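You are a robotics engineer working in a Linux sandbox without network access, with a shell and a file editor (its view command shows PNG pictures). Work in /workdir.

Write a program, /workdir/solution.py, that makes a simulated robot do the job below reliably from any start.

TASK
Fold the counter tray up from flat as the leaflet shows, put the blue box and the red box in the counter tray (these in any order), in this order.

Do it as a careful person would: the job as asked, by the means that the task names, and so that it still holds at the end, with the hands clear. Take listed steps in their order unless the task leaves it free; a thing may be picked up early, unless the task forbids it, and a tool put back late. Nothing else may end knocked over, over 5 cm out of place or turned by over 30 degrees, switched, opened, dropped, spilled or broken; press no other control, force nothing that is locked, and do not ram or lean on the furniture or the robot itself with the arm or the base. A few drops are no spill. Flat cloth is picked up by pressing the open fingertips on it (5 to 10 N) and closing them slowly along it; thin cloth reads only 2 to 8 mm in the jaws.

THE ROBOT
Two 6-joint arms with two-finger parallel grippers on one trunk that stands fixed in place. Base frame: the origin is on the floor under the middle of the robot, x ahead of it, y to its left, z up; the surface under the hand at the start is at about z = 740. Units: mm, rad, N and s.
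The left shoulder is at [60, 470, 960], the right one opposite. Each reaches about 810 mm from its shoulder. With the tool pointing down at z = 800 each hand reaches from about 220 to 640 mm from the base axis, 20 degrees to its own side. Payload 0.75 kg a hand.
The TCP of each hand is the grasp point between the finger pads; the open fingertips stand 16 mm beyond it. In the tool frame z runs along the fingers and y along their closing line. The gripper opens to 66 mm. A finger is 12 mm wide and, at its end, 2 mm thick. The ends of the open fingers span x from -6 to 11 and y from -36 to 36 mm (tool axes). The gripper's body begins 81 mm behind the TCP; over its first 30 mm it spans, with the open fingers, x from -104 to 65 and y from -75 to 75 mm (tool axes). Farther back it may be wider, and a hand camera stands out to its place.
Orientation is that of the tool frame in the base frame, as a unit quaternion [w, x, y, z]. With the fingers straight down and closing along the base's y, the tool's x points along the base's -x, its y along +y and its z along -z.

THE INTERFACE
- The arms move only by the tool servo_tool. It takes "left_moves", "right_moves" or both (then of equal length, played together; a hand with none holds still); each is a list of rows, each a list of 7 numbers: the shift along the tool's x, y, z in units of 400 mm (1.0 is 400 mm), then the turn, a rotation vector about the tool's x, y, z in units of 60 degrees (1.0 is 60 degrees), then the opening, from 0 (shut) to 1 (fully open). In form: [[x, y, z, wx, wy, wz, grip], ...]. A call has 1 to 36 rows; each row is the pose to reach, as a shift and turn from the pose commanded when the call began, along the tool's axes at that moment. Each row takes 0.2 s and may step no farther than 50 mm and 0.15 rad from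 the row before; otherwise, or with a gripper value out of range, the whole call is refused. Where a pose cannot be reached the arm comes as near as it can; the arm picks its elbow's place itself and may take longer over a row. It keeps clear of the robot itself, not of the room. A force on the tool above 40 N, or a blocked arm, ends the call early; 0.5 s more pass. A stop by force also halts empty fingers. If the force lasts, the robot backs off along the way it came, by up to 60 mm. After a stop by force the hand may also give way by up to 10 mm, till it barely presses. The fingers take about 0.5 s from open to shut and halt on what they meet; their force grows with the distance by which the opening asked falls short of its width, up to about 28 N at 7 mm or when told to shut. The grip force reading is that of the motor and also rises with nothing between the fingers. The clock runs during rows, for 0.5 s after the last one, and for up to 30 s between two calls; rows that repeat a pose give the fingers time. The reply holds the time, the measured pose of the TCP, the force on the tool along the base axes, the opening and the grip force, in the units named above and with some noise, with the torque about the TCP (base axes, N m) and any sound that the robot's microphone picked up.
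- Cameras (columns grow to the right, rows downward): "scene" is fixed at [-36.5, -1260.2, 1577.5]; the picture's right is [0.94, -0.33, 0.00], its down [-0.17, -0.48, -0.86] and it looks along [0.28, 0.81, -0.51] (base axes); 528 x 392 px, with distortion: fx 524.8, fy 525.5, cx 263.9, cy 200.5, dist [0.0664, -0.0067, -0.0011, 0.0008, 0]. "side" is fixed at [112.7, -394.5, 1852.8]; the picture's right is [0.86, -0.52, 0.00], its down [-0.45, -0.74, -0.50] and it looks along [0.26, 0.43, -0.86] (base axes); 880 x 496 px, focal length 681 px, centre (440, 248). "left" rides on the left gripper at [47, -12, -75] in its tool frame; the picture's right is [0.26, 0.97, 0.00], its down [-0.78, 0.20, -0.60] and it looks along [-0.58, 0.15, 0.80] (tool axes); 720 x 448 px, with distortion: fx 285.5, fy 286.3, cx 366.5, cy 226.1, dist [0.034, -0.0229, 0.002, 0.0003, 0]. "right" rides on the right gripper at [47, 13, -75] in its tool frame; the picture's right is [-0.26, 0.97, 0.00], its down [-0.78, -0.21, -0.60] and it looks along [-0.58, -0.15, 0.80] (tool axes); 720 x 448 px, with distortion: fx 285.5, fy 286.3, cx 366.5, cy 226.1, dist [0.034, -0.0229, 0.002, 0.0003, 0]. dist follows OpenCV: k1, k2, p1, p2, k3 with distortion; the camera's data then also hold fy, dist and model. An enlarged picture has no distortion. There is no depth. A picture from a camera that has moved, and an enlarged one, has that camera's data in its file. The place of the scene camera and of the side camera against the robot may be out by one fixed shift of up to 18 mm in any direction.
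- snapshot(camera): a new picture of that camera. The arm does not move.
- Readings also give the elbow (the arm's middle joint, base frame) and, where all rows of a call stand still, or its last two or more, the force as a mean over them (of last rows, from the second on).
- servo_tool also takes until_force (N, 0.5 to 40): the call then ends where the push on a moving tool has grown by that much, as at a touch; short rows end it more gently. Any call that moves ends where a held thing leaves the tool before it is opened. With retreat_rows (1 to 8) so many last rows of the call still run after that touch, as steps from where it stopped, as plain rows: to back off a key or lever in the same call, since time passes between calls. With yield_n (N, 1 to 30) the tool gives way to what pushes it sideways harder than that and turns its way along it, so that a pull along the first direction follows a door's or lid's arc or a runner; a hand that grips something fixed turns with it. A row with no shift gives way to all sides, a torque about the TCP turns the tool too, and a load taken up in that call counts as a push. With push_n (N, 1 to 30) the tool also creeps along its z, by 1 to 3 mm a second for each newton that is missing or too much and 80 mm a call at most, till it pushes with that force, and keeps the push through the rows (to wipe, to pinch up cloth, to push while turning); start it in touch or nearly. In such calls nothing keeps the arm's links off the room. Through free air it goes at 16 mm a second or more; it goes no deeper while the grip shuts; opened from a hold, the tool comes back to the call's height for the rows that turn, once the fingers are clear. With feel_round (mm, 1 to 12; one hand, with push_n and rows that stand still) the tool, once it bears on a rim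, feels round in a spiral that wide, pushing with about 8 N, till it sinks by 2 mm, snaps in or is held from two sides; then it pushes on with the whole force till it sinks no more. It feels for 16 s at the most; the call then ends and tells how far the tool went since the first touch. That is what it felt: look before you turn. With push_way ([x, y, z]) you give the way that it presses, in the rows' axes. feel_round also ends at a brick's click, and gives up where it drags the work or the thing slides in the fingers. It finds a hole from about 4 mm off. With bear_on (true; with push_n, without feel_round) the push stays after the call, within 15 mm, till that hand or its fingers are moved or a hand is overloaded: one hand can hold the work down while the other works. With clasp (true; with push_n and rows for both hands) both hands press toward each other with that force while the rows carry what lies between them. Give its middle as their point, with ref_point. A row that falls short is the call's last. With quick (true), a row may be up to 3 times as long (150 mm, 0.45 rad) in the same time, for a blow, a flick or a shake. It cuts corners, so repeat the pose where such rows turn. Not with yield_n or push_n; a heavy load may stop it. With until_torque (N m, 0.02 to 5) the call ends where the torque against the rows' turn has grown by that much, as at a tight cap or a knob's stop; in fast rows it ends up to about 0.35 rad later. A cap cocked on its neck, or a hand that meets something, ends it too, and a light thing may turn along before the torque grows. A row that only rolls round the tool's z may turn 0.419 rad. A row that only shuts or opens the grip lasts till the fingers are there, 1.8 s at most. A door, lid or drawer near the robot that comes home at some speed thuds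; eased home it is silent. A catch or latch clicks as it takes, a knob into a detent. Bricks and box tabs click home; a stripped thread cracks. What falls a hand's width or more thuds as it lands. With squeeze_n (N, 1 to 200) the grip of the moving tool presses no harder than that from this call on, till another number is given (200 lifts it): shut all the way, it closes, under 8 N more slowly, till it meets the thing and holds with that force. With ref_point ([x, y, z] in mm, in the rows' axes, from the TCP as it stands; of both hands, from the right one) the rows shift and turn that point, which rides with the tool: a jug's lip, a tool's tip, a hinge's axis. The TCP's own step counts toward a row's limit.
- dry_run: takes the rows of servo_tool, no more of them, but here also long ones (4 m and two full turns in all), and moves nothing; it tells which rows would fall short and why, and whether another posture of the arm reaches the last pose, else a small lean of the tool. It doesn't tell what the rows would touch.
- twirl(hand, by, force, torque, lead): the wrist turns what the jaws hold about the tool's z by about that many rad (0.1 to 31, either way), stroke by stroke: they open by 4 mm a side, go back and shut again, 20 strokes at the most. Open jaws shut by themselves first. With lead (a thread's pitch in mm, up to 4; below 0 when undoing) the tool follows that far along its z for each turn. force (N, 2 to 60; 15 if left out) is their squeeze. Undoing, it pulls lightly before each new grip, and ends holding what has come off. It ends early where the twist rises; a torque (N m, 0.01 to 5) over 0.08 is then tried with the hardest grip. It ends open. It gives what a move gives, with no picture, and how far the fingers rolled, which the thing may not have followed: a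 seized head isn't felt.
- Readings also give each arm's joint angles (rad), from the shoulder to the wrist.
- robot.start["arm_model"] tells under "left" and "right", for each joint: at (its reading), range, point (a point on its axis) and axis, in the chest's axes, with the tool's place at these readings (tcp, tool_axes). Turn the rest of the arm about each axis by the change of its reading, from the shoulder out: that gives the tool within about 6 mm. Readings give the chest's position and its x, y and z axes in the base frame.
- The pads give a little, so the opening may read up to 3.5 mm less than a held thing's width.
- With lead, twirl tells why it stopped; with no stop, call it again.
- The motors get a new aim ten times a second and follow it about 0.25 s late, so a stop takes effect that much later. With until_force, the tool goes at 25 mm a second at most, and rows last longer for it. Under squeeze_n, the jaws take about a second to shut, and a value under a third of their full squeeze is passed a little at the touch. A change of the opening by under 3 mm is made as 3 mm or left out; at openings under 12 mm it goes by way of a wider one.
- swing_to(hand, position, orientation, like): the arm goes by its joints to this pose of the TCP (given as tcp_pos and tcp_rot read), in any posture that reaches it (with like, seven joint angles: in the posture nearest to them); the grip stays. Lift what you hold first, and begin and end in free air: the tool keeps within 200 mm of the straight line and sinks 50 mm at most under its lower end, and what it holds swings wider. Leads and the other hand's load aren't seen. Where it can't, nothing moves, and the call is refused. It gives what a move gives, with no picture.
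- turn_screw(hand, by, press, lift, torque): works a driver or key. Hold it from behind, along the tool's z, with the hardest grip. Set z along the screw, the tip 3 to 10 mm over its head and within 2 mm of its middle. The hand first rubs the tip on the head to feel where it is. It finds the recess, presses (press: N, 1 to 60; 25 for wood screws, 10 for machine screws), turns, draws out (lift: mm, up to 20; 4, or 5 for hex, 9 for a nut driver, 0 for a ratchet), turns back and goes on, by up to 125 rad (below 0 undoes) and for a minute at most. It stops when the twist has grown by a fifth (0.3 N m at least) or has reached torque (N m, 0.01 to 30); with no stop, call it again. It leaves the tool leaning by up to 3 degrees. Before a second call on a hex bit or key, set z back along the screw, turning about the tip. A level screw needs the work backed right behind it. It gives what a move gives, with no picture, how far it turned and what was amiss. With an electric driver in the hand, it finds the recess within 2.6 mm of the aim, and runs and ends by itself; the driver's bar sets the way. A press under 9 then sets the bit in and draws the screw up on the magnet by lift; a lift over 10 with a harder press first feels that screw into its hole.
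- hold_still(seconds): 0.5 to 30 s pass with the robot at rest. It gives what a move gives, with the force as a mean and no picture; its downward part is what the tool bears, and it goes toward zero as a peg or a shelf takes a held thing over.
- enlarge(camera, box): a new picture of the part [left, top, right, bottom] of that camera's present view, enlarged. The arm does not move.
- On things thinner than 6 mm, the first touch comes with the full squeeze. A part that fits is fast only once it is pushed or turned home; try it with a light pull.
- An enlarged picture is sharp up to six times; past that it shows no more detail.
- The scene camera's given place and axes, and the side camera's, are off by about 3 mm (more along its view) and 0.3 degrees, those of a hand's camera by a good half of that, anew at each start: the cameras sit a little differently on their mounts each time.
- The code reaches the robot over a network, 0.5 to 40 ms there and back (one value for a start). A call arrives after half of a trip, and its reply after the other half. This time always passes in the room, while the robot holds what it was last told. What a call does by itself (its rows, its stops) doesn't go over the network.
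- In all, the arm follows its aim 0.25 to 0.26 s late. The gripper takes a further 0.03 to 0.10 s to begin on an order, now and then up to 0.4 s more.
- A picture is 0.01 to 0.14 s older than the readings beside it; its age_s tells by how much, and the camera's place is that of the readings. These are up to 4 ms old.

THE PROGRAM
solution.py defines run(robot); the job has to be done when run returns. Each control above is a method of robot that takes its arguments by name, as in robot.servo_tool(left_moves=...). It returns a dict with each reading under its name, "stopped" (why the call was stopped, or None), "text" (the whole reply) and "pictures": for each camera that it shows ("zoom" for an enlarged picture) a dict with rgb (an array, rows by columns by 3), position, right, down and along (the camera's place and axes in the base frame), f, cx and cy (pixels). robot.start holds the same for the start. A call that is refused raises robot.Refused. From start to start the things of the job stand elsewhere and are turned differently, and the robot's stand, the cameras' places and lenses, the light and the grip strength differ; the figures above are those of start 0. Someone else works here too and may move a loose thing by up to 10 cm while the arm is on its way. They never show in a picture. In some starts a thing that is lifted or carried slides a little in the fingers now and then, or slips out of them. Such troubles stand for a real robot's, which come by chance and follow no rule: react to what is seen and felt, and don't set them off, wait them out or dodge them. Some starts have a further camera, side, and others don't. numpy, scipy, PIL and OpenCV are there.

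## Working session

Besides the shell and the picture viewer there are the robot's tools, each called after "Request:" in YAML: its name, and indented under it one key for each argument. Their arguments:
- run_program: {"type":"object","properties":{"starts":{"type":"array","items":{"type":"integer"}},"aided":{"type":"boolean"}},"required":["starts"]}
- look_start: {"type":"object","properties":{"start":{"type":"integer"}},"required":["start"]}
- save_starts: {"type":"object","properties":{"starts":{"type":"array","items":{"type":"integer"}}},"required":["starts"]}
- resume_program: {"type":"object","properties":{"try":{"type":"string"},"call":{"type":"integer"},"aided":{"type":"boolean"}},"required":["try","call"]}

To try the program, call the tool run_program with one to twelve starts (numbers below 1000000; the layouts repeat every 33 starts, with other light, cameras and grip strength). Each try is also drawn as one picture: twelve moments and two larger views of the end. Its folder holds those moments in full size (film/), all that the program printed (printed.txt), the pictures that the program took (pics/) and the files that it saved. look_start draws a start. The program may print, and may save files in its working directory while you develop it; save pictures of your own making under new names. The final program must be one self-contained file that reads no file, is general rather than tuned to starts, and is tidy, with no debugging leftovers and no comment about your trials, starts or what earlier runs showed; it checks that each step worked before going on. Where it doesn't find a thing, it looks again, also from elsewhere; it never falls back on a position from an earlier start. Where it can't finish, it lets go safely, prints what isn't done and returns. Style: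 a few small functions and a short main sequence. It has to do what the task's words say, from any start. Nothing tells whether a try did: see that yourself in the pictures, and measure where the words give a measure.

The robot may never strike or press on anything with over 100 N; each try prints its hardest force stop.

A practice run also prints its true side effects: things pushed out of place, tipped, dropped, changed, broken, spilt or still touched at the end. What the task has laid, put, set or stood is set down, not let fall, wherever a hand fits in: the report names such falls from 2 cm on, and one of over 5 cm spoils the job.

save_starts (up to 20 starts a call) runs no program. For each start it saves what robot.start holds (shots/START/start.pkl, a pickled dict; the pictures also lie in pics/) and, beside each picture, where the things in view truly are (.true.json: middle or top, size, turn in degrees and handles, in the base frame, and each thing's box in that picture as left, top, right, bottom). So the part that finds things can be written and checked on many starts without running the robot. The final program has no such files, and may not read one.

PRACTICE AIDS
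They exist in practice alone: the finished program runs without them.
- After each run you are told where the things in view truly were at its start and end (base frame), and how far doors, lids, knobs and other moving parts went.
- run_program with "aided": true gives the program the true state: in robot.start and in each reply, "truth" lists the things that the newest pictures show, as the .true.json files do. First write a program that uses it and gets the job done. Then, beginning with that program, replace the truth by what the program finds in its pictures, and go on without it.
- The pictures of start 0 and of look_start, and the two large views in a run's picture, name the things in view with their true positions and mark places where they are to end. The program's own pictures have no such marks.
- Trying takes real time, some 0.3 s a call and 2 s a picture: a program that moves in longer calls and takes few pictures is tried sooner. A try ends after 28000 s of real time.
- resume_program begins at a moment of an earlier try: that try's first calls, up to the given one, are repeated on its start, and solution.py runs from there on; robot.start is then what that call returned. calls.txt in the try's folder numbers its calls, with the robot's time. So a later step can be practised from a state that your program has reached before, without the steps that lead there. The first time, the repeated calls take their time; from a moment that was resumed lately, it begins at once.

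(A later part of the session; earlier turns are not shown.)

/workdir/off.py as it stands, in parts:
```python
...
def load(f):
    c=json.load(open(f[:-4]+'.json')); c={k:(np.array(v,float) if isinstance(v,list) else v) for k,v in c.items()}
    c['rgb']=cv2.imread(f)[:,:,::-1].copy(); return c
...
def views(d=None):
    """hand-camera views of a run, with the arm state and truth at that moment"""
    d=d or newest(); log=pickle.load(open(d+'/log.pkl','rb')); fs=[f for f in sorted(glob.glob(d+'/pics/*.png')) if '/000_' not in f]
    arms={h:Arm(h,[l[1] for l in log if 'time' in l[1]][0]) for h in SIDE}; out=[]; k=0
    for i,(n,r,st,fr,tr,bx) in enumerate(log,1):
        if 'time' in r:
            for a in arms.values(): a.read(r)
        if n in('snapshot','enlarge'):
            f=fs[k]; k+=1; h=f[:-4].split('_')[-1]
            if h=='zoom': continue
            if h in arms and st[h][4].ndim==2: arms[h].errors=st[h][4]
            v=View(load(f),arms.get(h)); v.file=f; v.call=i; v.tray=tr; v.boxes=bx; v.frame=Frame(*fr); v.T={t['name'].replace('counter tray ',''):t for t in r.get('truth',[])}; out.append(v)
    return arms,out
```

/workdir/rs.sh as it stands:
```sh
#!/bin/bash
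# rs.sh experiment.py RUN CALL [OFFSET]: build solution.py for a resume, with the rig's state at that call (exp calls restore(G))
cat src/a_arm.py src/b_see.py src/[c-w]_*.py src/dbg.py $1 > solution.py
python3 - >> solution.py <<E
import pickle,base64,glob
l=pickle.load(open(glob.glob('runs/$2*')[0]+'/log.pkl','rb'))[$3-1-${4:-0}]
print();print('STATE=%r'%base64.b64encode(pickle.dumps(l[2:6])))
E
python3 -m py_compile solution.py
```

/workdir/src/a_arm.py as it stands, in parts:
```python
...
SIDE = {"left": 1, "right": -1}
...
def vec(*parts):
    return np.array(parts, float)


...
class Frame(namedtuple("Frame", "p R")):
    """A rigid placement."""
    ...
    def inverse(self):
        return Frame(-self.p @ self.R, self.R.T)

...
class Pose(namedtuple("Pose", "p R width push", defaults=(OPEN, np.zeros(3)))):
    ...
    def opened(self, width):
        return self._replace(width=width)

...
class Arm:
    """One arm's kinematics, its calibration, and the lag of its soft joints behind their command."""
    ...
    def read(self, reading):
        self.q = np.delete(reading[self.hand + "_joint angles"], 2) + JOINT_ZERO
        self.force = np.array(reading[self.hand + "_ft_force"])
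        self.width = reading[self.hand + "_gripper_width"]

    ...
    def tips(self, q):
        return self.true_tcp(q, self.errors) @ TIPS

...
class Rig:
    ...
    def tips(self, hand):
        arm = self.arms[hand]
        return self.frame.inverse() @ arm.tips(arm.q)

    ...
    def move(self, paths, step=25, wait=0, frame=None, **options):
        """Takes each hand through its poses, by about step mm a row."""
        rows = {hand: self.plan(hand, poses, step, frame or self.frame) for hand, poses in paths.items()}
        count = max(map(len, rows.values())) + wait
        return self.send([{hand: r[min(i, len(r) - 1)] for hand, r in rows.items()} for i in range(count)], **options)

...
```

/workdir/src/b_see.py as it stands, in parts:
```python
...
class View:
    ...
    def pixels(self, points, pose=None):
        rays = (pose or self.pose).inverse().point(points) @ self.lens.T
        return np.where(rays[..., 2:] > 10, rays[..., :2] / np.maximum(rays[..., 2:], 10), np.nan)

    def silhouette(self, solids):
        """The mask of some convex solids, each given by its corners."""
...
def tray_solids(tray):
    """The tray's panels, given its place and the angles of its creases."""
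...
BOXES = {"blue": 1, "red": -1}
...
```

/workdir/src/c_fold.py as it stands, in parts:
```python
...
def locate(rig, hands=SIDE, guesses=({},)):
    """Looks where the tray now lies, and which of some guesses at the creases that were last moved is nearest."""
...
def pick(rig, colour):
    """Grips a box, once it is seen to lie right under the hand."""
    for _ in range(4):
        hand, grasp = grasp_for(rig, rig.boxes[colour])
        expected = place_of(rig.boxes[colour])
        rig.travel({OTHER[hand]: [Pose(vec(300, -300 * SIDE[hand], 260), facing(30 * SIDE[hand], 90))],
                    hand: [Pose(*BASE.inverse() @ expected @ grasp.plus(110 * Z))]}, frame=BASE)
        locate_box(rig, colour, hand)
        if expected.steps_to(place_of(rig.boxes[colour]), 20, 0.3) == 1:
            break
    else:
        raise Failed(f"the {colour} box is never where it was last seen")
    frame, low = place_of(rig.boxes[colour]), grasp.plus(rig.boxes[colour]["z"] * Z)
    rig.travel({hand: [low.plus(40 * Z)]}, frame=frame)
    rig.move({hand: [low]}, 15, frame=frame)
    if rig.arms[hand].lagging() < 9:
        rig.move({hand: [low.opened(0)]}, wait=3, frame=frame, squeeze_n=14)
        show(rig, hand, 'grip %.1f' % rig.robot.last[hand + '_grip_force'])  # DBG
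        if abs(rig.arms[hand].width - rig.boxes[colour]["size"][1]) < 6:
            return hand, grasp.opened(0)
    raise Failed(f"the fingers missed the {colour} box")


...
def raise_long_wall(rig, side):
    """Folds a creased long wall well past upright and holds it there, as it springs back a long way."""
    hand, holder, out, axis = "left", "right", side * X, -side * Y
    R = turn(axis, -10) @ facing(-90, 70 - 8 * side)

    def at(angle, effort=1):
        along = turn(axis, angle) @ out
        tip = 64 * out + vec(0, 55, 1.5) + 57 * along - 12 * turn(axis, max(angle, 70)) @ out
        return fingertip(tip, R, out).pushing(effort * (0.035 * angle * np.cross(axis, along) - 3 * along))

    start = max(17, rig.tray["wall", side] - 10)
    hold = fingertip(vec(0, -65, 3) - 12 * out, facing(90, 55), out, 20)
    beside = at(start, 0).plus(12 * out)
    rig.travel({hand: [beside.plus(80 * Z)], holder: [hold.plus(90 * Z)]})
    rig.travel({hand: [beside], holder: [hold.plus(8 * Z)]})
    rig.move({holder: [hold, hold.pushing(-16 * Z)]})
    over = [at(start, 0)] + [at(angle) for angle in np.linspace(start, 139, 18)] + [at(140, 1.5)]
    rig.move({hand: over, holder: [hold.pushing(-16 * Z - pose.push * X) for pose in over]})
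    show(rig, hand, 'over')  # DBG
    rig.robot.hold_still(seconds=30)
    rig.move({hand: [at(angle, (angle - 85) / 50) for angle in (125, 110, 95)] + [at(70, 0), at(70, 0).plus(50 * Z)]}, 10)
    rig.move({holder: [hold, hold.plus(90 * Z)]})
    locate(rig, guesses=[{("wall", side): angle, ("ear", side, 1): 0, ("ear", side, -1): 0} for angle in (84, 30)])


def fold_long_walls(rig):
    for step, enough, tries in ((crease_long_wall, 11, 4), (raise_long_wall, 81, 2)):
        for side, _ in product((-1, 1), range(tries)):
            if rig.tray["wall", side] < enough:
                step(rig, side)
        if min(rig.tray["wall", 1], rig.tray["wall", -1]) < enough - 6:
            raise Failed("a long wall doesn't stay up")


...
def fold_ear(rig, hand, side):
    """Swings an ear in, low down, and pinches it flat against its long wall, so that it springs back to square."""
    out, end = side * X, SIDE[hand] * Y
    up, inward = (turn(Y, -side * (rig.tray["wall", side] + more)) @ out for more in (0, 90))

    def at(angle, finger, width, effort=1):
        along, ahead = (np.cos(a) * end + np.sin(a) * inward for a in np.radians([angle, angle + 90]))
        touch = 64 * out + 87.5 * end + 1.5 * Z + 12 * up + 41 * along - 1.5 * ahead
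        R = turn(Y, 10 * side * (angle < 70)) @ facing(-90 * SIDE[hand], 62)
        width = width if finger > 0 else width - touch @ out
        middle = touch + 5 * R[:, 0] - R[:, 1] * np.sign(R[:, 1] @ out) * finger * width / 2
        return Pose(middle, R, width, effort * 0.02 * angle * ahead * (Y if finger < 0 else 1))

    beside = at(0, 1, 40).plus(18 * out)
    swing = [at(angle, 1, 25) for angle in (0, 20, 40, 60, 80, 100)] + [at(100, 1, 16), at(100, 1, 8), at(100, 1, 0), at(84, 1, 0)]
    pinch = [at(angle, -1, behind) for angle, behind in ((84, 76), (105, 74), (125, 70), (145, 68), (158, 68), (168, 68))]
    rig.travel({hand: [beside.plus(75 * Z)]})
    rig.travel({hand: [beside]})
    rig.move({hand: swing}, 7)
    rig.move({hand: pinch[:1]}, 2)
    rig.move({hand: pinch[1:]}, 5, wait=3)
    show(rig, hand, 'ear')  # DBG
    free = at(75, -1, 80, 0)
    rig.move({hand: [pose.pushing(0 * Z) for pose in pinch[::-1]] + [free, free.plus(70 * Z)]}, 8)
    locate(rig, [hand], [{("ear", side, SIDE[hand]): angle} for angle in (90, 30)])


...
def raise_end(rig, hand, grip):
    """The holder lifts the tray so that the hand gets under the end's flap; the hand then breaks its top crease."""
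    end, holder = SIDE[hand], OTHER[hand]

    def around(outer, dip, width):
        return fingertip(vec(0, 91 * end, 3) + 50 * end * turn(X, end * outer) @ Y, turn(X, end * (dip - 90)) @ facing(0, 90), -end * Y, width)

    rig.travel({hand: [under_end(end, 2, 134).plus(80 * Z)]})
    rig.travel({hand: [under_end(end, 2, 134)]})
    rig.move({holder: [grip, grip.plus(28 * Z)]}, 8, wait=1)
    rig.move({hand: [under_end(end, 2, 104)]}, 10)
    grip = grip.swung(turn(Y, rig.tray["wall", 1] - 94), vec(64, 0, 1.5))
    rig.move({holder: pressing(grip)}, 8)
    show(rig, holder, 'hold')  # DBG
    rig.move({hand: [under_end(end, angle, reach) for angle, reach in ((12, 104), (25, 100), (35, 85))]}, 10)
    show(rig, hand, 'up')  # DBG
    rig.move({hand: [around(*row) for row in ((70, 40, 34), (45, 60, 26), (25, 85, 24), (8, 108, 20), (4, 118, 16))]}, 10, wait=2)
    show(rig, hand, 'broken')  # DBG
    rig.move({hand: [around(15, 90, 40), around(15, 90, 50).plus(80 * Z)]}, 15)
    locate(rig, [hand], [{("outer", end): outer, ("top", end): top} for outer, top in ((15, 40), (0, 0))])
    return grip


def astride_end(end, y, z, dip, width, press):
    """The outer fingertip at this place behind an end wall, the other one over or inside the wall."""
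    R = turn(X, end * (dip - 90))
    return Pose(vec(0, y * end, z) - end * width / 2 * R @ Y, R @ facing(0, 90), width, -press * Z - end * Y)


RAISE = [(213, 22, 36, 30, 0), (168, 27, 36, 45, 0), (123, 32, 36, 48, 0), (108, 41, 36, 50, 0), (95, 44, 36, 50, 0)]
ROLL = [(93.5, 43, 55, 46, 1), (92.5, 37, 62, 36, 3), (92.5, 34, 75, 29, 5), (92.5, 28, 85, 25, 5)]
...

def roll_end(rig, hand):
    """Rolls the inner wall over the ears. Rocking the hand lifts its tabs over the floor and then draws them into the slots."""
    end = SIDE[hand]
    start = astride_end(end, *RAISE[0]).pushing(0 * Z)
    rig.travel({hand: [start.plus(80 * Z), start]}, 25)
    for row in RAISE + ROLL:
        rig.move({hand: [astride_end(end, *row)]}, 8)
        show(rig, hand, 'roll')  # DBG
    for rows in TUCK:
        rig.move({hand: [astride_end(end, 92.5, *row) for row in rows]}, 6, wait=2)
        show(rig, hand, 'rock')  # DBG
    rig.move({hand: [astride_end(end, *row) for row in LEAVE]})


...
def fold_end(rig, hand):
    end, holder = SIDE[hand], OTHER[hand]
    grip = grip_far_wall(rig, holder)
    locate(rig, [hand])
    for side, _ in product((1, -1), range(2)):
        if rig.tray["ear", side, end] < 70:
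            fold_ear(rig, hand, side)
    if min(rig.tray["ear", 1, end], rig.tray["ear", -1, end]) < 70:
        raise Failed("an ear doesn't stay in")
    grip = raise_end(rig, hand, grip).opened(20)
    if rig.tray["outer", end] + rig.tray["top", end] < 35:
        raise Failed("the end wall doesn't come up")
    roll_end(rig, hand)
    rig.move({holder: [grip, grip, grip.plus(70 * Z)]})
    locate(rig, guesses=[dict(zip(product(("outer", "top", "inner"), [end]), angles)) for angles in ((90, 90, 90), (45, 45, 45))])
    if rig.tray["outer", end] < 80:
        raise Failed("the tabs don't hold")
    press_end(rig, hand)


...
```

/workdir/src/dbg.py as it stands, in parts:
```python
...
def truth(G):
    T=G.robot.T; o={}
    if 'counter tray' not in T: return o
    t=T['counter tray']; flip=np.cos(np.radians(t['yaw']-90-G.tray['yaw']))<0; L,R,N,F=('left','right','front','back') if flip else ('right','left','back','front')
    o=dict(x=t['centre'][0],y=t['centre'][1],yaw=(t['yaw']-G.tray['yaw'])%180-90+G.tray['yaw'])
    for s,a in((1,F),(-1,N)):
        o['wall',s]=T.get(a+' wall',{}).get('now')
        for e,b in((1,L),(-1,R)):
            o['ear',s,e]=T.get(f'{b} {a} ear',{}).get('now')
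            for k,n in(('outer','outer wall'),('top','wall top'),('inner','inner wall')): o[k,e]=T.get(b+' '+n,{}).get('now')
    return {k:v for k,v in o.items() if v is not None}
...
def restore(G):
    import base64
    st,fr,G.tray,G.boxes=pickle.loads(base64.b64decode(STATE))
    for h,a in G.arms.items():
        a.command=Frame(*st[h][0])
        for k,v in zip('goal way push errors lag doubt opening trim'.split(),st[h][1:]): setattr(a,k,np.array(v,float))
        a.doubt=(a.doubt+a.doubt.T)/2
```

```bash
cd /workdir
cut -c1-170 runs/037_start31/printed.txt | tail -22; cut -c1-170 runs/039_start31/printed.txt | tail -14
```

```text
down r 10,-45,4 / -10,-45,4 w20.0 err 0,0,1 F -10,-11,18 N80 F83 L[94,93|6,3,2] R[-10,-1|1,0,0] @2,1,1 -1 t0
 l 1,158,66 / 1,158,66 w0.0 err 1,0,0 F 0,2,-4 N80 F83 L[94,93|49,4,3] R[-10,-1|1,0,0] @0,0,1 -2 t0
 l 0,132,84 / 0,132,84 w0.0 err 0,0,0 F -1,1,-6 N80 F83 L[94,93|62,5,5] R[-10,-1|1,0,0] @0,0,1 -2 t0
 l 0,102,93 / 0,102,93 w0.0 err 0,1,-1 F -6,6,2 N80 F83 L[94,93|82,5,5] R[-10,-1|1,0,0] @0,0,1 -2 t0
 l 2,75,92 / 2,75,92 w0.0 err 2,2,0 F -7,9,3 N80 F83 L[104,109|92,14,11] R[-10,-1|1,0,0] @0,0,1 -2 t0
 l 1,59,84 / 1,91,57 w41.2 err 1,-1,3 F 2,-1,6 N80 F83 L[101,106|92,40,13] R[-10,-1|1,0,0] @0,0,1 -2 t0
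 l 1,58,68 / 1,92,44 w41.2 err 1,-1,2 F -5,4,7 N80 F83 L[97,98|91,64,13] R[-10,-1|1,0,0] @0,0,1 -2 t0
   >> stopped in row 8 (left hand): the held thing left the tool; the commanded pose is now the measured one
 l 1,63,54 / 1,92,39 w32.0 err 1,0,1 F -3,3,5 N83 F83 L[96,93|90,73,41] R[-10,-1|1,0,0] @1,1,1 -2 t0
 l 1,65,45 / 1,93,37 w29.2 err 1,0,3 F -7,5,5 N84 F84 L[92,92|89,88,45] R[-10,-1|1,0,0] @1,1,1 -2 t0
 l 2,70,32 / 2,92,30 w22.0 err 2,0,2 F -7,6,5 N85 F85 L[90,90|89,94,62] R[-10,-1|1,0,0] @1,1,1 -2 t0
 l 2,73,29 / 2,92,29 w18.8 err 2,-2,9 F -9,8,11 N85 F85 L[90,90|89,94,68] R[-10,-1|1,0,0] @1,1,1 -2 t0
 l 2,74,29 / 2,92,29 w18.4 err 3,-5,15 F -1,-3,23 N85 F85 L[90,90|89,94,68] R[-10,-1|1,0,0] @1,1,1 -2 t0
 l 2,73,29 / 2,92,29 w18.4 err 3,-5,15 F -1,-4,24 N85 F85 L[89,89|89,94,68] R[-10,-1|1,0,0] @1,1,1 -2 t0
 l 2,74,29 / 2,92,29 w18.4 err 3,-5,14 F -2,-2,24 N85 F85 L[89,89|89,93,69] R[-10,-1|1,0,0] @1,1,1 -2 t0
N85 F84 L[89,88|51,54,37] R[-10,-1|1,0,0] @1,1,1 -2 t0
(18, 17, -2, -1) l 2,74,21 / 2,92,22 w18.4 err 2,0,5 F 7,-7,-4 N86 F85 L[89,89|89,77,91] R[-10,-1|1,0,0] @0,0,1 -2 t0
(13, 18, 2, -1) l 2,77,23 / 2,91,22 w14.0 err 2,-2,4 F 9,-8,-6 N86 F84 L[90,90|89,73,99] R[-10,-1|1,0,0] @0,0,1 -2 t0
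(6, 18, 5, -1) l 1,82,23 / 1,91,22 w9.2 err 1,-3,4 F 9,-11,-6 N86 F84 L[90,90|90,67,113] R[-10,-1|1,0,0] @-1,0,1 -1 t0
   >> heard: click, click
(6, 15, -6, 8) l 1,82,22 / 1,91,23 w9.2 err 1,-3,8 F -10,11,14 N86 F84 L[90,90|90,80,101] R[-10,-1|1,0,0] @-1,0,1 -1 t0
 l -1,73,12 / -1,103,13 w29.6 err -1,0,-2 F 8,-9,-4 N88 F88 L[90,90|90,80,100] R[-10,-1|1,0,0] @-1,0,1 -1 t0
 l -13,90,80 / 16,90,80 w29.6 err 1,-2,6 F 6,-4,-2 N88 F88 L[90,90|90,80,100] R[-10,-1|1,0,0] @-1,0,1 -1 t0
0 l -14,91,64 / 15,91,64 w29.6 err 1,0,5 F 0,0,2 N88 F88 L[90,90|90,80,100] R[-10,-1|1,0,0] @-1,0,1 -1 t0
5 l -14,92,60 / 16,92,61 w29.6 err 1,0,1 F -2,0,7 N88 F88 L[90,90|90,80,100] R[-10,-1|1,0,0] @-1,0,1 -1 t0
10 l -14,92,60 / 15,92,60 w29.6 err 0,1,1 F 1,-1,13 N88 F88 L[90,90|90,80,100] R[-10,-1|1,0,0] @-1,0,1 -1 t0
15 l -14,92,60 / 15,92,60 w29.6 err 0,1,1 F 2,-1,18 N88 F88 L[90,90|90,80,99] R[-10,-1|1,0,0] @-1,0,1 -1 t0
20 l -14,92,60 / 15,92,60 w29.6 err 0,1,1 F 0,1,21 N88 F88 L[90,90|90,80,99] R[-10,-1|1,0,0] @-1,0,1 -1 t0
25 l -14,92,60 / 16,92,61 w29.6 err 1,0,1 F -5,5,25 N88 F88 L[90,90|90,80,99] R[-10,-1|1,0,0] @-1,0,1 -1 t0
 l -14,91,104 / 16,91,104 w29.6 err 1,0,5 F 2,-2,-4 N88 F88 L[90,90|90,80,99] R[-10,-1|1,0,0] @-1,0,1 -1 t0
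```

```bash
cd /workdir && cat > lg2.py <<'E'
"""lg2.py run hand i0 i1: fine angles + hand dip"""
from off import *
d=glob.glob('runs/'+sys.argv[1]+'*')[0]; log=pickle.load(open(d+'/log.pkl','rb')); h=sys.argv[2]; T={}
a=Arm(h,[l[1] for l in log if 'time' in l[1]][0])
for i,l in enumerate(log,1):
    r=l[1]; T.update({t['name'].replace('counter tray ',''):t for t in r.get('truth',[])})
    if 'time' not in r or not int(sys.argv[3])<=i<=int(sys.argv[4]): continue
    a.read(r); a.errors=l[2][h][4]; p,R=Frame(*l[3]).inverse()@a.tips(a.q); t=T['counter tray']
    L,Rr,N,F=('left','right','front','back') if t['yaw']<0 else ('right','left','back','front'); e=L if h=='left' else Rr
    print(i,r['time'],p.round(1),'dip %.1f'%np.degrees(np.arctan2(-R[2,2],-SIDE[h]*R[1,2])),'w',a.width,'g',r[h+'_grip_force'],'F',a.force,[T[k]['now'] for k in(N+' wall',F+' wall',f'{e} {N} ear',f'{e} {F} ear',e+' outer wall',e+' wall top',e+' inner wall')],t['tilt'])
E
python3 lg2.py 046 left 7 15; python3 lg2.py 039 left 1 8
```

```text
7 287.6 [ 0.5 73.2 58.7] dip 54.6 w 46.0 g 0.1 F [-3.   3.8 -0.4] [81.0, 92.1, 93.8, 92.2, 88.6, 68.8, 6.3] 0
8 289.9 [ 0.7 73.7 52.4] dip 61.3 w 37.2 g 7.4 F [-8.   9.3 12.4] [81.4, 92.1, 94.6, 92.2, 89.2, 73.8, 20.2] 0
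9 292.1 [ 0.4 75.1 42.9] dip 70.0 w 32.0 g 0.7 F [-0.4  0.7  2.6] [81.9, 91.4, 92.9, 92.2, 89.5, 71.5, 52.2] 0
10 293.4 [ 0.7 76.3 42.1] dip 74.6 w 29.6 g 1.1 F [-6.6  5.7  4. ] [82.2, 91.5, 89.8, 92.2, 87.6, 71.2, 60.7] 0
11 294.9 [ 1.5 77.3 34.9] dip 84.3 w 24.8 g 2.6 F [-7.3  7.7  6. ] [82.5, 91.4, 89.2, 92.2, 88.2, 73.7, 76.5] 0
12 297.2 [ 2.5 75.5 20.3] dip 94.6 w 28.8 g 1.2 F [-6.8  9.5  4.4] [83.0, 91.4, 89.3, 92.0, 88.5, 73.3, 84.0] 0
13 299.8 [ 0.5 86.2 21.3] dip 84.8 w 9.2 g 15.6 F [ 7.  -9.2 -5.4] [83.4, 91.5, 89.6, 89.6, 90.0, 68.5, 111.5] 1
14 302.1 [ 1.7 87.1 19.9] dip 95.5 w 9.2 g 14.9 F [-6.9  9.7 11.3] [83.4, 91.5, 89.6, 89.6, 90.0, 68.5, 111.5] 0
15 304.0 [ 1.3 84.5 95. ] dip 89.4 w 30.4 g 0.2 F [-1.1  1.6 -4.5] [83.4, 92.0, 88.4, 89.6, 51.5, 41.2, 62.7] 1
1 246.9 [ 2.9 77.7 18.9] dip 94.6 w 28.8 g 2.1 F [-6.8  9.5  4.5] [85.5, 85.5, 89.5, 89.5, 88.8, 95.7, 60.7] 0
2 249.0 [ 2.9 83.5 21.6] dip 91.8 w 18.0 g 1.6 F [-4.5  6.   0.2] [85.7, 84.6, 89.4, 89.4, 88.9, 76.2, 92.2] 0
3 249.8 [ 2.1 83.2 21.3] dip 91.4 w 18.4 g 1.9 F [ 6.8 -7.5 -4.3] [85.7, 84.6, 89.4, 89.4, 88.9, 77.0, 90.9] 0
4 251.1 [ 2.3 84.  22.5] dip 87.5 w 14.0 g 6.6 F [ 8.4 -8.1 -5.5] [85.7, 84.3, 89.5, 89.5, 89.2, 73.2, 99.0] 0
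5 252.8 [ 1.  86.1 22.4] dip 84.3 w 9.2 g 14.5 F [  8.7 -11.1  -5.6] [85.6, 84.3, 89.7, 89.7, 90.1, 66.8, 113.1] 0
6 254.9 [ 1.5 86.7 22.8] dip 95.0 w 9.2 g 15.0 F [-9.3 11.4 14.4] [85.7, 84.4, 90.0, 90.0, 90.4, 79.5, 100.9] 0
7 257.4 [-1.3 87.7 12.3] dip 92.8 w 29.6 g 0.1 F [ 7.9 -9.7 -3.6] [87.7, 87.6, 89.6, 89.5, 89.6, 79.5, 99.7] 0
8 261.6 [ 1.4 84.6 81. ] dip 79.3 w 29.6 g 0.0 F [ 5.6 -4.5 -2. ] [87.8, 87.8, 89.6, 89.5, 89.6, 79.5, 99.7] 0
```

```bash
cd /workdir && python3 lg2.py 038 left 1 30; grep -n heard runs/03[5-9]*/printed.txt runs/040*/printed.txt; python3 lg2.py 040 left 1 30
```

```text
1 246.3 [ 1.4 81.3 33.4] dip 89.9 w 20.0 g 2.5 F [-6.6  7.7  0.1] [85.2, 85.2, 89.8, 89.8, 88.9, 93.8, 64.5] 0
2 247.4 [ 1.  83.2 33.5] dip 89.9 w 17.6 g 6.3 F [  9.6 -13.4  -6.9] [85.4, 85.4, 89.4, 89.4, 89.0, 94.6, 66.9] 0
3 248.6 [ 0.8 82.5 34.5] dip 89.5 w 17.2 g 14.8 F [  7.7 -12.2  -7.2] [85.4, 85.4, 89.4, 89.4, 89.0, 92.9, 69.3] 0
4 250.2 [ 0.5 82.9 36.4] dip 89.3 w 16.0 g 19.8 F [  9.7 -13.2  -6.7] [85.4, 85.4, 89.4, 89.4, 88.9, 88.8, 75.2] 1
5 251.3 [ 0.3 83.7 35.9] dip 89.2 w 15.2 g 32.5 F [  6.1 -10.4  -5.8] [85.4, 85.4, 89.4, 89.4, 88.8, 86.5, 78.5] 1
6 252.4 [ 0.6 83.9 34.9] dip 89.2 w 15.2 g 33.4 F [ 0.7 -4.5  3.8] [85.4, 85.4, 89.4, 89.4, 88.8, 86.1, 79.1] 0
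7 253.6 [ 0.8 84.5 34.4] dip 89.2 w 15.2 g 33.3 F [-2.1 -1.  11.5] [85.4, 85.4, 89.4, 89.4, 88.8, 85.7, 79.8] 0
8 254.7 [ 1.5 83.9 34.6] dip 89.0 w 15.2 g 33.0 F [ 0.2 -3.5 26. ] [85.4, 85.4, 89.5, 89.5, 89.2, 84.1, 81.5] 0
9 255.8 [ 1.5 83.9 34.6] dip 89.0 w 14.8 g 33.2 F [-4.2  1.4 32.5] [85.4, 85.3, 89.5, 89.5, 89.5, 83.2, 82.5] 0
10 256.9 [ 0.9 84.5 33.9] dip 88.7 w 14.4 g 32.8 F [ 2.  -4.8 18. ] [85.4, 84.3, 89.5, 89.5, 89.2, 82.1, 84.7] 0
11 258.7 [ 1.  84.3 32.8] dip 94.6 w 15.2 g 33.1 F [-12.2  12.3  25.5] [85.4, 84.3, 92.5, 92.2, 90.6, 77.4, 89.7] 0
12 260.2 [ 1.5 86.7 32. ] dip 98.6 w 9.6 g 32.6 F [-10.5  10.7  23.1] [85.4, 84.3, 90.0, 90.0, 90.4, 74.7, 105.6] 0
13 261.7 [ 2.  87.7 28. ] dip 89.9 w 29.6 g 0.0 F [ 7.9 -8.8 -3.2] [85.4, 84.3, 89.5, 89.5, 89.6, 80.2, 99.0] 0
runs/039_start31/printed.txt:6:   >> heard: click, click
1 272.0 [  1.2  83.2 101.9] dip 89.5 w 0.0 g 26.4 F [-7.   8.6  0.1] [88.0, 88.0, 89.5, 89.5, 89.6, 80.3, 98.9] 0
2 272.9 [-0.3 82.8 68.6] dip 89.9 w 0.0 g 25.7 F [ 1.9 -1.9  2.6] [88.0, 88.0, 89.5, 89.5, 89.6, 80.3, 98.9] 0
3 273.6 [-1.9 84.  67.2] dip 90.3 w 0.0 g 25.6 F [-3.1  3.   1.8] [88.0, 88.0, 89.5, 89.5, 89.6, 80.3, 98.9] 0
4 274.3 [-0.8 84.9 66.4] dip 90.1 w 0.0 g 25.9 F [ 4.6 -4.3 -3.6] [88.0, 88.0, 89.5, 89.5, 89.6, 80.3, 98.9] 0
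5 275.1 [ 0.6 84.3 70.2] dip 90.0 w 0.0 g 25.9 F [-1.4  1.  -5.1] [88.0, 88.0, 89.5, 89.5, 89.6, 80.3, 98.9] 0
6 276.0 [ 1.7 85.5 62.6] dip 90.0 w 0.0 g 25.9 F [ 2.  -1.9  3.5] [88.0, 88.0, 89.5, 89.5, 89.6, 80.3, 98.9] 0
7 276.9 [ 1.1 84.5 62.1] dip 89.7 w 0.0 g 25.3 F [ 3.6 -4.5 13.5] [88.0, 88.0, 90.0, 90.0, 90.4, 80.6, 98.6] 0
8 277.8 [ 0.9 84.7 61.5] dip 89.7 w 0.0 g 25.7 F [ 2.7 -3.6 18.1] [88.0, 88.0, 90.0, 90.0, 90.3, 85.5, 93.8] 0
9 278.7 [ 1.1 85.  60.6] dip 89.8 w 0.0 g 26.1 F [-2.1  0.8 28.8] [88.0, 88.0, 90.0, 90.0, 89.9, 94.6, 85.8] 0
10 280.1 [ 1.4 85.2 99.4] dip 90.1 w 0.0 g 26.0 F [-0.2  1.9 -4.7] [88.0, 88.0, 89.5, 89.5, 89.5, 94.5, 84.8] 0
11 281.6 [  1.8  84.9 100.9] dip 90.0 w 0.0 g 26.0 F [-0.1  0.6 -4.3] [88.0, 88.0, 89.5, 89.5, 89.5, 94.5, 84.8] 0
12 284.3 [ -2.  248.5 149.4] dip 72.2 w 65.6 g 0.1 F [ 7.6 -3.6 -1.9] [88.0, 88.0, 89.5, 89.5, 89.5, 94.5, 84.8] 0
```

```bash
cd /workdir
cat > ov.py <<'E'
"""ov.py run call [call..]: hand views with the estimate that followed drawn in"""
from off import *
d=glob.glob('runs/'+sys.argv[1]+'*')[0]; arms,V=views(d); log=pickle.load(open(d+'/log.pkl','rb')); ims=[]
for v in V:
    if str(v.call) in sys.argv[2:]:
        nxt=[l for l in log[v.call:] if l[0]!='snapshot']; tr=nxt[0][4] if nxt else v.tray
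        im=np.clip(v.rgb[...,::-1]*1.4,0,255).astype('u1').copy()
        for P in tray_solids(tr):
            px=v.pixels(P)
            if not np.isnan(px).any(): cv2.polylines(im,[cv2.convexHull(np.int32(px))],True,(255,255,0))
        ims.append(im)
ims+=[ims[0]*0]*(len(ims)%2)
cv2.imwrite('v/a.png',np.vstack([np.hstack(ims[i:i+2]) for i in range(0,len(ims),2)]))
E
python3 ov.py 043 98 106 114 125
```

```text
(no output)
```

View /workdir/v/a.png

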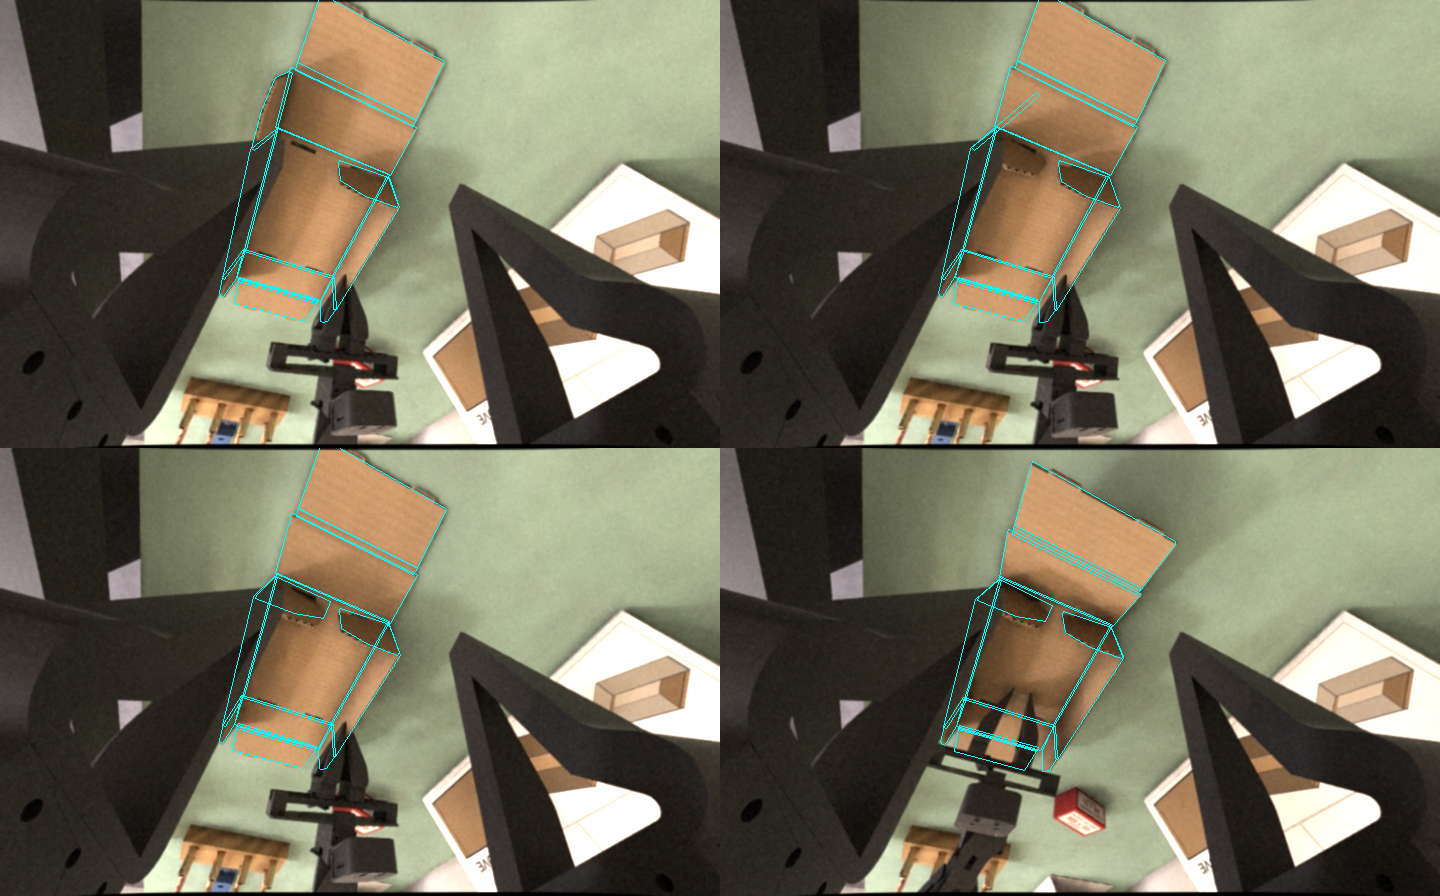

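```bash
cd /workdir && python3 lg2.py 043 left 91 112 | cut -c1-150
```

```text
91 198.4 [ 65.8 133.1  87.7] dip 62.0 w 40.0 g 0.0 F [-8.3  4.2  1.2] [83.6, 81.2, -0.6, -1.2, 0.0, 0.0, -0.0] 0
92 199.8 [ 65.6 133.7  14. ] dip 61.7 w 40.0 g 0.0 F [-2.9  1.5  2.8] [83.6, 81.2, -0.6, -1.2, 0.0, 0.0, -0.0] 0
93 205.3 [24.1 95.6 15.9] dip 61.8 w 0.0 g 23.5 F [ 8.2 -5.6 -6. ] [83.6, 81.2, -0.6, 84.3, 0.0, 0.0, -0.0] 0
94 208.4 [49.8 95.9 17.5] dip 62.0 w 50.4 g 0.1 F [-8.   6.5  3.1] [83.6, 81.2, -0.6, 84.4, 0.0, 0.0, -0.0] 0
95 212.1 [63.2 52.2 13.8] dip 62.4 w 8.8 g 5.6 F [-12.9  13.1   6.1] [83.5, 82.2, -0.6, 172.0, 0.0, 0.0, -0.0] 0
96 216.5 [ 53.4 105.2  85.1] dip 62.2 w 53.6 g 0.2 F [-0.4  0.6 -5.5] [83.5, 81.3, -0.6, 92.3, 0.0, 0.0, -0.0] 0
97 218.2 [ -1.3 170.8 201.5] dip 89.9 w 63.2 g 0.1 F [-0.6  1.7 -4.9] [83.5, 81.2, -0.6, 92.3, 0.0, 0.0, -0.0] 0
99 221.2 [-63.8 132.7  89.7] dip 61.7 w 40.4 g 0.0 F [ 2.7 -0.8  3.7] [83.5, 81.1, -0.6, 92.3, 0.0, 0.0, -0.0] 0
100 222.7 [-64.  131.7  15.2] dip 61.6 w 40.4 g 0.0 F [0.7 0.9 2.7] [83.5, 81.1, -0.6, 92.3, 0.0, 0.0, -0.0] 0
101 228.7 [-24.7  96.2  15.1] dip 62.0 w 0.0 g 22.6 F [ 6.2 -5.9 -4.9] [82.4, 81.0, 83.6, 92.3, 0.0, 0.0, -0.0] 0
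102 231.8 [-50.8  97.2  14.3] dip 62.0 w 50.8 g 0.0 F [ 7.  -5.4 -5.4] [82.4, 81.0, 82.5, 92.3, 0.0, 0.0, -0.0] 0
103 236.1 [-62.5  51.   11.6] dip 61.8 w 8.4 g 5.3 F [0.5 0.4 2.7] [83.9, 80.9, 172.0, 92.3, 0.0, 0.0, -0.0] 0
104 240.4 [-53.9 104.3  83.7] dip 62.1 w 53.6 g 0.0 F [-1.5  0.3 -5.5] [81.0, 80.9, 93.8, 92.3, 0.0, 0.0, -0.0] 0
105 242.1 [  1.8 170.3 199.3] dip 89.9 w 63.6 g 0.1 F [-8.   6.  -2.9] [81.0, 80.9, 93.8, 92.3, 0.0, 0.0, -0.0] 0
107 245.3 [-66.1 132.8  88.9] dip 61.5 w 39.6 g 0.0 F [1.9 0.  4.5] [81.0, 80.9, 93.8, 92.3, 0.0, 0.0, -0.0] 0
108 246.8 [-65.3 133.4  12.9] dip 62.1 w 39.6 g 0.1 F [-1.7  2.2  4.1] [81.0, 80.9, 93.8, 92.3, 0.0, 0.0, -0.0] 0
109 252.7 [-25.3  96.3  13.7] dip 61.9 w 0.0 g 23.1 F [ 7.2 -6.4 -4.4] [81.0, 80.9, 93.9, 92.3, 0.0, 0.0, -0.0] 0
110 255.9 [-50.6  96.6  14.8] dip 61.9 w 51.2 g 0.0 F [ 6.5 -5.  -5. ] [81.0, 80.9, 93.8, 92.3, 0.0, 0.0, -0.0] 0
111 260.1 [-62.4  52.8  11.1] dip 62.1 w 8.4 g 2.8 F [2.9 0.8 3.4] [83.8, 80.9, 172.0, 92.3, 0.0, 0.0, -0.0] 0
112 264.4 [-52.6 103.6  83.4] dip 62.1 w 53.6 g 0.0 F [ 0.5 -0.7 -5.9] [81.8, 80.9, 98.6, 92.3, 0.0, 0.0, -0.0] 0
```

```bash
cd /workdir
python3 - <<'E'
s=open('src/c_fold.py').read()
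s=s.replace("np.linspace(start, 139, 18)] + [at(140, 1.5)]","np.linspace(start, 135, 18)] + [at(141, 1.5), at(147, 2)]")
s=s.replace("vec(0, -65, 3) - 12 * out","vec(0, -65, 3) - 17 * out")
s=s.replace('''("ear", side, 1): 0, ("ear", side, -1): 0} for angle in (84, 30)])''','''("ear", side, 1): -3, ("ear", side, -1): -3} for angle in (86, 30)])''')
s=s.replace("(raise_long_wall, 81, 2)","(raise_long_wall, 84, 2)")
s=s.replace("(158, 68), (168, 68))","(162, 68), (175, 67))")
s=s.replace('''    free = at(75, -1, 80, 0)
''','''    if 5.5 < rig.arms[hand].width < 14:
        rig.tray["ear", side, SIDE[hand]] = 90
    free = at(75, -1, 80, 0)
''').replace('''    locate(rig, [hand], [{("ear", side, SIDE[hand]): angle} for angle in (90, 30)])
''','''    locate(rig, [hand])
''')
s=s.replace("rig.move({hand: pinch[1:]}, 5, wait=3)","rig.move({hand: pinch[1:] + [pinch[-1].opened(4)]}, 5, wait=2)")
s=s.replace('rig.tray["wall", 1] - 94)','rig.tray["wall", 1] - 91)')
a=s.index('TUCK = '); b=s.index('def roll_end')
s=s[:a]+'''TUCK = [[(20, 93, 30, 3), (9, 96, 34, 1)], [(9, 96, 26, 0), (9, 96, 20, 0)], [(9, 96, 15, 0)], [(9, 96, 6, 2)], [(9, 98, 6, 6)],
        [(9, 96, 14, 3)], [(9, 96, 6, 3)], [(9, 96, 13, 3)]]
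LEAVE = [(92.5, 9, 96, 16, 3), (102, 9, 90, 30, 0), (102, 90, 90, 30, 0)]


'''+s[b:]
s=s.replace('''    for row in RAISE + ROLL:
''','''    rig.move({hand: [astride_end(end, *row) for row in RAISE]}, 8)
    for row in ROLL:
''')
open('src/c_fold.py','w').write(s)
E
cat > e19.py <<'E'
def exp(G):
    restore(G); fold_long_walls(G)
    for h in SIDE: fold_end(G,h)
    for c in BOXES: load(G,c)
E
./rs.sh e19.py 043 65
```

```text
(no output)
```

Request:
resume_program:
  try: "runs/043_start31"
  call: 65
  aided: true

```text
start 31: the program ran to its end; ended at 534 s after 185 calls; force stops 0; side effects: none; picture: runs/047_start31/film.png
truly, at the start (base frame, mm): counter tray middle [393.0, 17.0, 741.0], turned 85.0 degrees; blue box middle [496.0, 421.0, 761.0], turned 148.0 degrees; counter tray inside top [389.0, 17.0, 743.0], turned 85.0 degrees; red box middle [563.0, -255.0, 761.0], turned -28.0 degrees; long anchor bolt middle [357.0, -570.0, 798.0], turned -90.0 degrees; long anchor bolt middle [301.0, -570.0, 798.0], turned -90.0 degrees; long anchor bolt middle [413.0, -570.0, 798.0], turned -90.0 degrees; long anchor bolt middle [469.0, -570.0, 798.0], turned -90.0 degrees; long slit sleeve middle [357.0, -510.0, 786.0], turned -115.0 degrees; long slit sleeve middle [301.0, -510.0, 786.0], turned -80.0 degrees; drilled bolt holder middle [385.0, -540.0, 757.0], turned -90.0 degrees; long slit sleeve middle [413.0, -510.0, 786.0], turned -55.0 degrees; long slit sleeve middle [469.0, -510.0, 786.0], turned -90.0 degrees; counter tray right inner wall middle [409.0, 200.0, 741.0], turned to 0.0 degrees (shut 90.0, open 0.0); counter tray right wall top middle [407.0, 169.0, 741.0], turned to 0.0 degrees (shut 90.0, open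 0.0); counter tray right back ear middle [312.0, 140.0, 741.0], turned to 0.0 degrees (shut 90.0, open 0.0)
truly, at the end (base frame, mm): counter tray middle [396.0, 4.0, 741.0], turned 103.0 degrees; blue box middle [390.0, 43.0, 764.0], turned -166.0 degrees; counter tray inside top [392.0, 3.0, 743.0], turned 103.0 degrees; red box middle [380.0, -23.0, 788.0], turned -166.0 degrees; counter tray left inner wall middle [419.0, -94.0, 803.0], turned to 63.8 degrees (shut 90.0, open 0.0); counter tray back wall middle [334.0, -10.0, 771.0], turned to 90.5 degrees (shut 90.0, open 0.0); counter tray left back ear middle [382.0, -88.0, 769.0], turned to 91.2 degrees (shut 90.0, open 0.0); counter tray right wall top middle [376.0, 90.0, 799.0], turned to 90.9 degrees (shut 90.0, open 0.0); counter tray left wall top middle [425.0, -120.0, 789.0], turned to 45.8 degrees (shut 90.0, open 0.0); counter tray left front ear middle [450.0, -73.0, 769.0], turned to 90.6 degrees (shut 90.0, open 0.0); counter tray front wall middle [458.0, 19.0, 771.0], turned to 91.0 degrees (shut 90.0, open 0.0); counter tray left outer wall middle [421.0, -102.0, 764.0], turned to 49.6 degrees (shut 90.0, open 0.0); counter tray right inner wall middle [377.0, 86.0, 771.0], turned to 88.4 degrees (shut 90.0, open 0.0); counter tray right back ear middle [342.0, 82.0, 769.0], turned to 89.6 degrees (shut 90.0, open 0.0); counter tray right outer wall middle [376.0, 93.0, 771.0], turned to 89.5 degrees (shut 90.0, open 0.0); counter tray right front ear middle [410.0, 98.0, 769.0], turned to 89.6 degrees (shut 90.0, open 0.0)
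truly, parts that move: counter tray right inner wall turns from 90 (shut) to 0 (open) degrees: 0 at the start, 0 to 110.8 on the way, 88.4 at the end; counter tray right wall top turns from 90 (shut) to 0 (open) degrees: 0 at the start, 0 to 99.5 on the way, 90.9 at the end; counter tray right back ear turns from 90 (shut) to 0 (open) degrees: 0 at the start, -27.7 to 172 on the way, 89.6 at the end; counter tray left inner wall turns from 90 (shut) to 0 (open) degrees: 0 at the start, 0 to 111.7 on the way, 63.8 at the end; counter tray left wall top turns from 90 (shut) to 0 (open) degrees: 0 at the start, 0 to 99.9 on the way, 45.8 at the end; counter tray left back ear turns from 90 (shut) to 0 (open) degrees: 0 at the start, -27.7 to 172 on the way, 91.2 at the end; counter tray right outer wall turns from 90 (shut) to 0 (open) degrees: 0 at the start, 0 to 90.5 on the way, 89.5 at the end; counter tray left outer wall turns from 90 (shut) to 0 (open) degrees: 0 at the start, 0 to 90.5 on the way, 49.6 at the end
,-65,42 w27.6 err 1,0,1 F -5,-7,7 N90 F91 L[90,90|90,91,88] R[92,91|90,100,34] @-7,1,1 1 t0
roll r -1,-91,25 / -1,-67,27 w24.8 err -1,1,-4 F -6,-9,4 N90 F91 L[90,90|90,91,88] R[90,90|89,98,57] @-7,2,1 1 t0
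rock r 0,-92,9 / 0,-59,6 w33.6 err 0,0,0 F -7,-11,3 N90 F91 L[90,90|90,91,88] R[90,90|89,98,57] @-7,2,1 1 t0
rock r 0,-90,9 / 0,-70,7 w20.4 err 0,2,0 F 11,13,-5 N90 F91 L[90,90|90,91,88] R[90,90|89,78,92] @-6,3,1 0 t0
   >> stopped in row 3 (right hand): the held thing left the tool; the commanded pose is now the measured one
rock r 0,-91,9 / 0,-77,8 w13.6 err 0,1,0 F 8,13,-8 N90 F91 L[90,90|90,91,88] R[90,90|90,70,106] @-6,3,2 0 t0
rock r -1,-91,9 / -1,-83,8 w8.8 err -1,3,0 F 13,16,-2 N90 F91 L[90,90|90,91,88] R[90,90|90,68,112] @-7,2,2 1 t0
rock r -1,-92,10 / -1,-83,9 w9.2 err -1,2,1 F -8,-11,3 N90 F91 L[90,90|90,91,88] R[90,90|90,70,110] @-7,2,3 1 t1
rock r -1,-91,9 / -1,-78,8 w13.6 err -1,1,0 F 9,11,-5 N90 F91 L[90,90|90,91,88] R[90,90|90,70,109] @-6,2,2 1 t0
rock r -1,-90,9 / -1,-81,8 w9.2 err -1,4,0 F 12,15,-2 N90 F91 L[90,90|90,91,88] R[90,90|90,68,112] @-6,3,2 1 t0
rock r -1,-90,12 / -1,-77,11 w13.6 err -1,2,3 F -10,-13,1 N90 F91 L[90,90|90,91,88] R[90,90|90,70,108] @-6,3,2 1 t0
#137 m0.004  6.4 0.7 0.1 to+-39 in+-43 to--25 in--63
pressed r 22,-87,63 / -18,-87,63 w40.0 err 2,-2,2 F 4,2,34 N90 F91 L[90,90|90,91,88] R[90,90|90,70,108] @-6,-1,1 1 t0
#143 m0.005  6.6 1.5 -0.3 to+-39 in+-43 to--25 in--63
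box m0.009
#145 blue  blue 7,-1,0
grip 12.8 l 109,379,23 / 137,421,23 w51.2 err -1,1,-2 F 0,0,5 N90 F91 L[90,90|90,91,88] R[90,90|90,70,108] @-7,-1,1 1 t0
lifted l 109,379,105 / 137,422,104 w51.2 err -1,1,-6 F 0,1,-8 N90 F91 L[90,90|90,91,88] R[90,90|90,70,108] @-7,-1,1 1 t0
down l 1,9,29 / 1,60,29 w51.2 err 1,0,1 F 1,-1,1 N90 F91 L[90,90|90,91,88] R[90,90|90,70,108] @-7,-1,1 1 t0
box m0.005
#157 blue  blue 7,-2,0
lost 0.06937371420862702
find tray [0.38, 0.11, 0.11]
#170 m0.052  7.4 -10.4 -0.2 ou+-7 to+-38 in+-44 ou-+24 in--14
box m0.005
#172 red  red 7,0,-1
grip 12.9 r 169,-289,23 / 194,-244,23 w51.6 err 0,-1,-2 F -2,-2,6 N90 F91 L[90,90|90,91,88] R[90,89|52,53,64] @-7,11,1 1 t0
lifted r 167,-290,98 / 192,-245,97 w51.6 err -2,-2,-13 F 0,0,-12 N90 F91 L[90,90|90,91,88] R[90,89|52,53,64] @-7,11,1 1 t0
   >> stopped in row 11 (right hand): the held thing left the tool; the commanded pose is now the measured one
down r 2,-57,39 / 3,-5,40 w51.6 err 3,3,12 F 3,4,8 N90 F91 L[90,90|90,91,88] R[91,91|51,45,64] @11,-4,1 13 t0
box m0.069
#185 red  red 21,8,76
```

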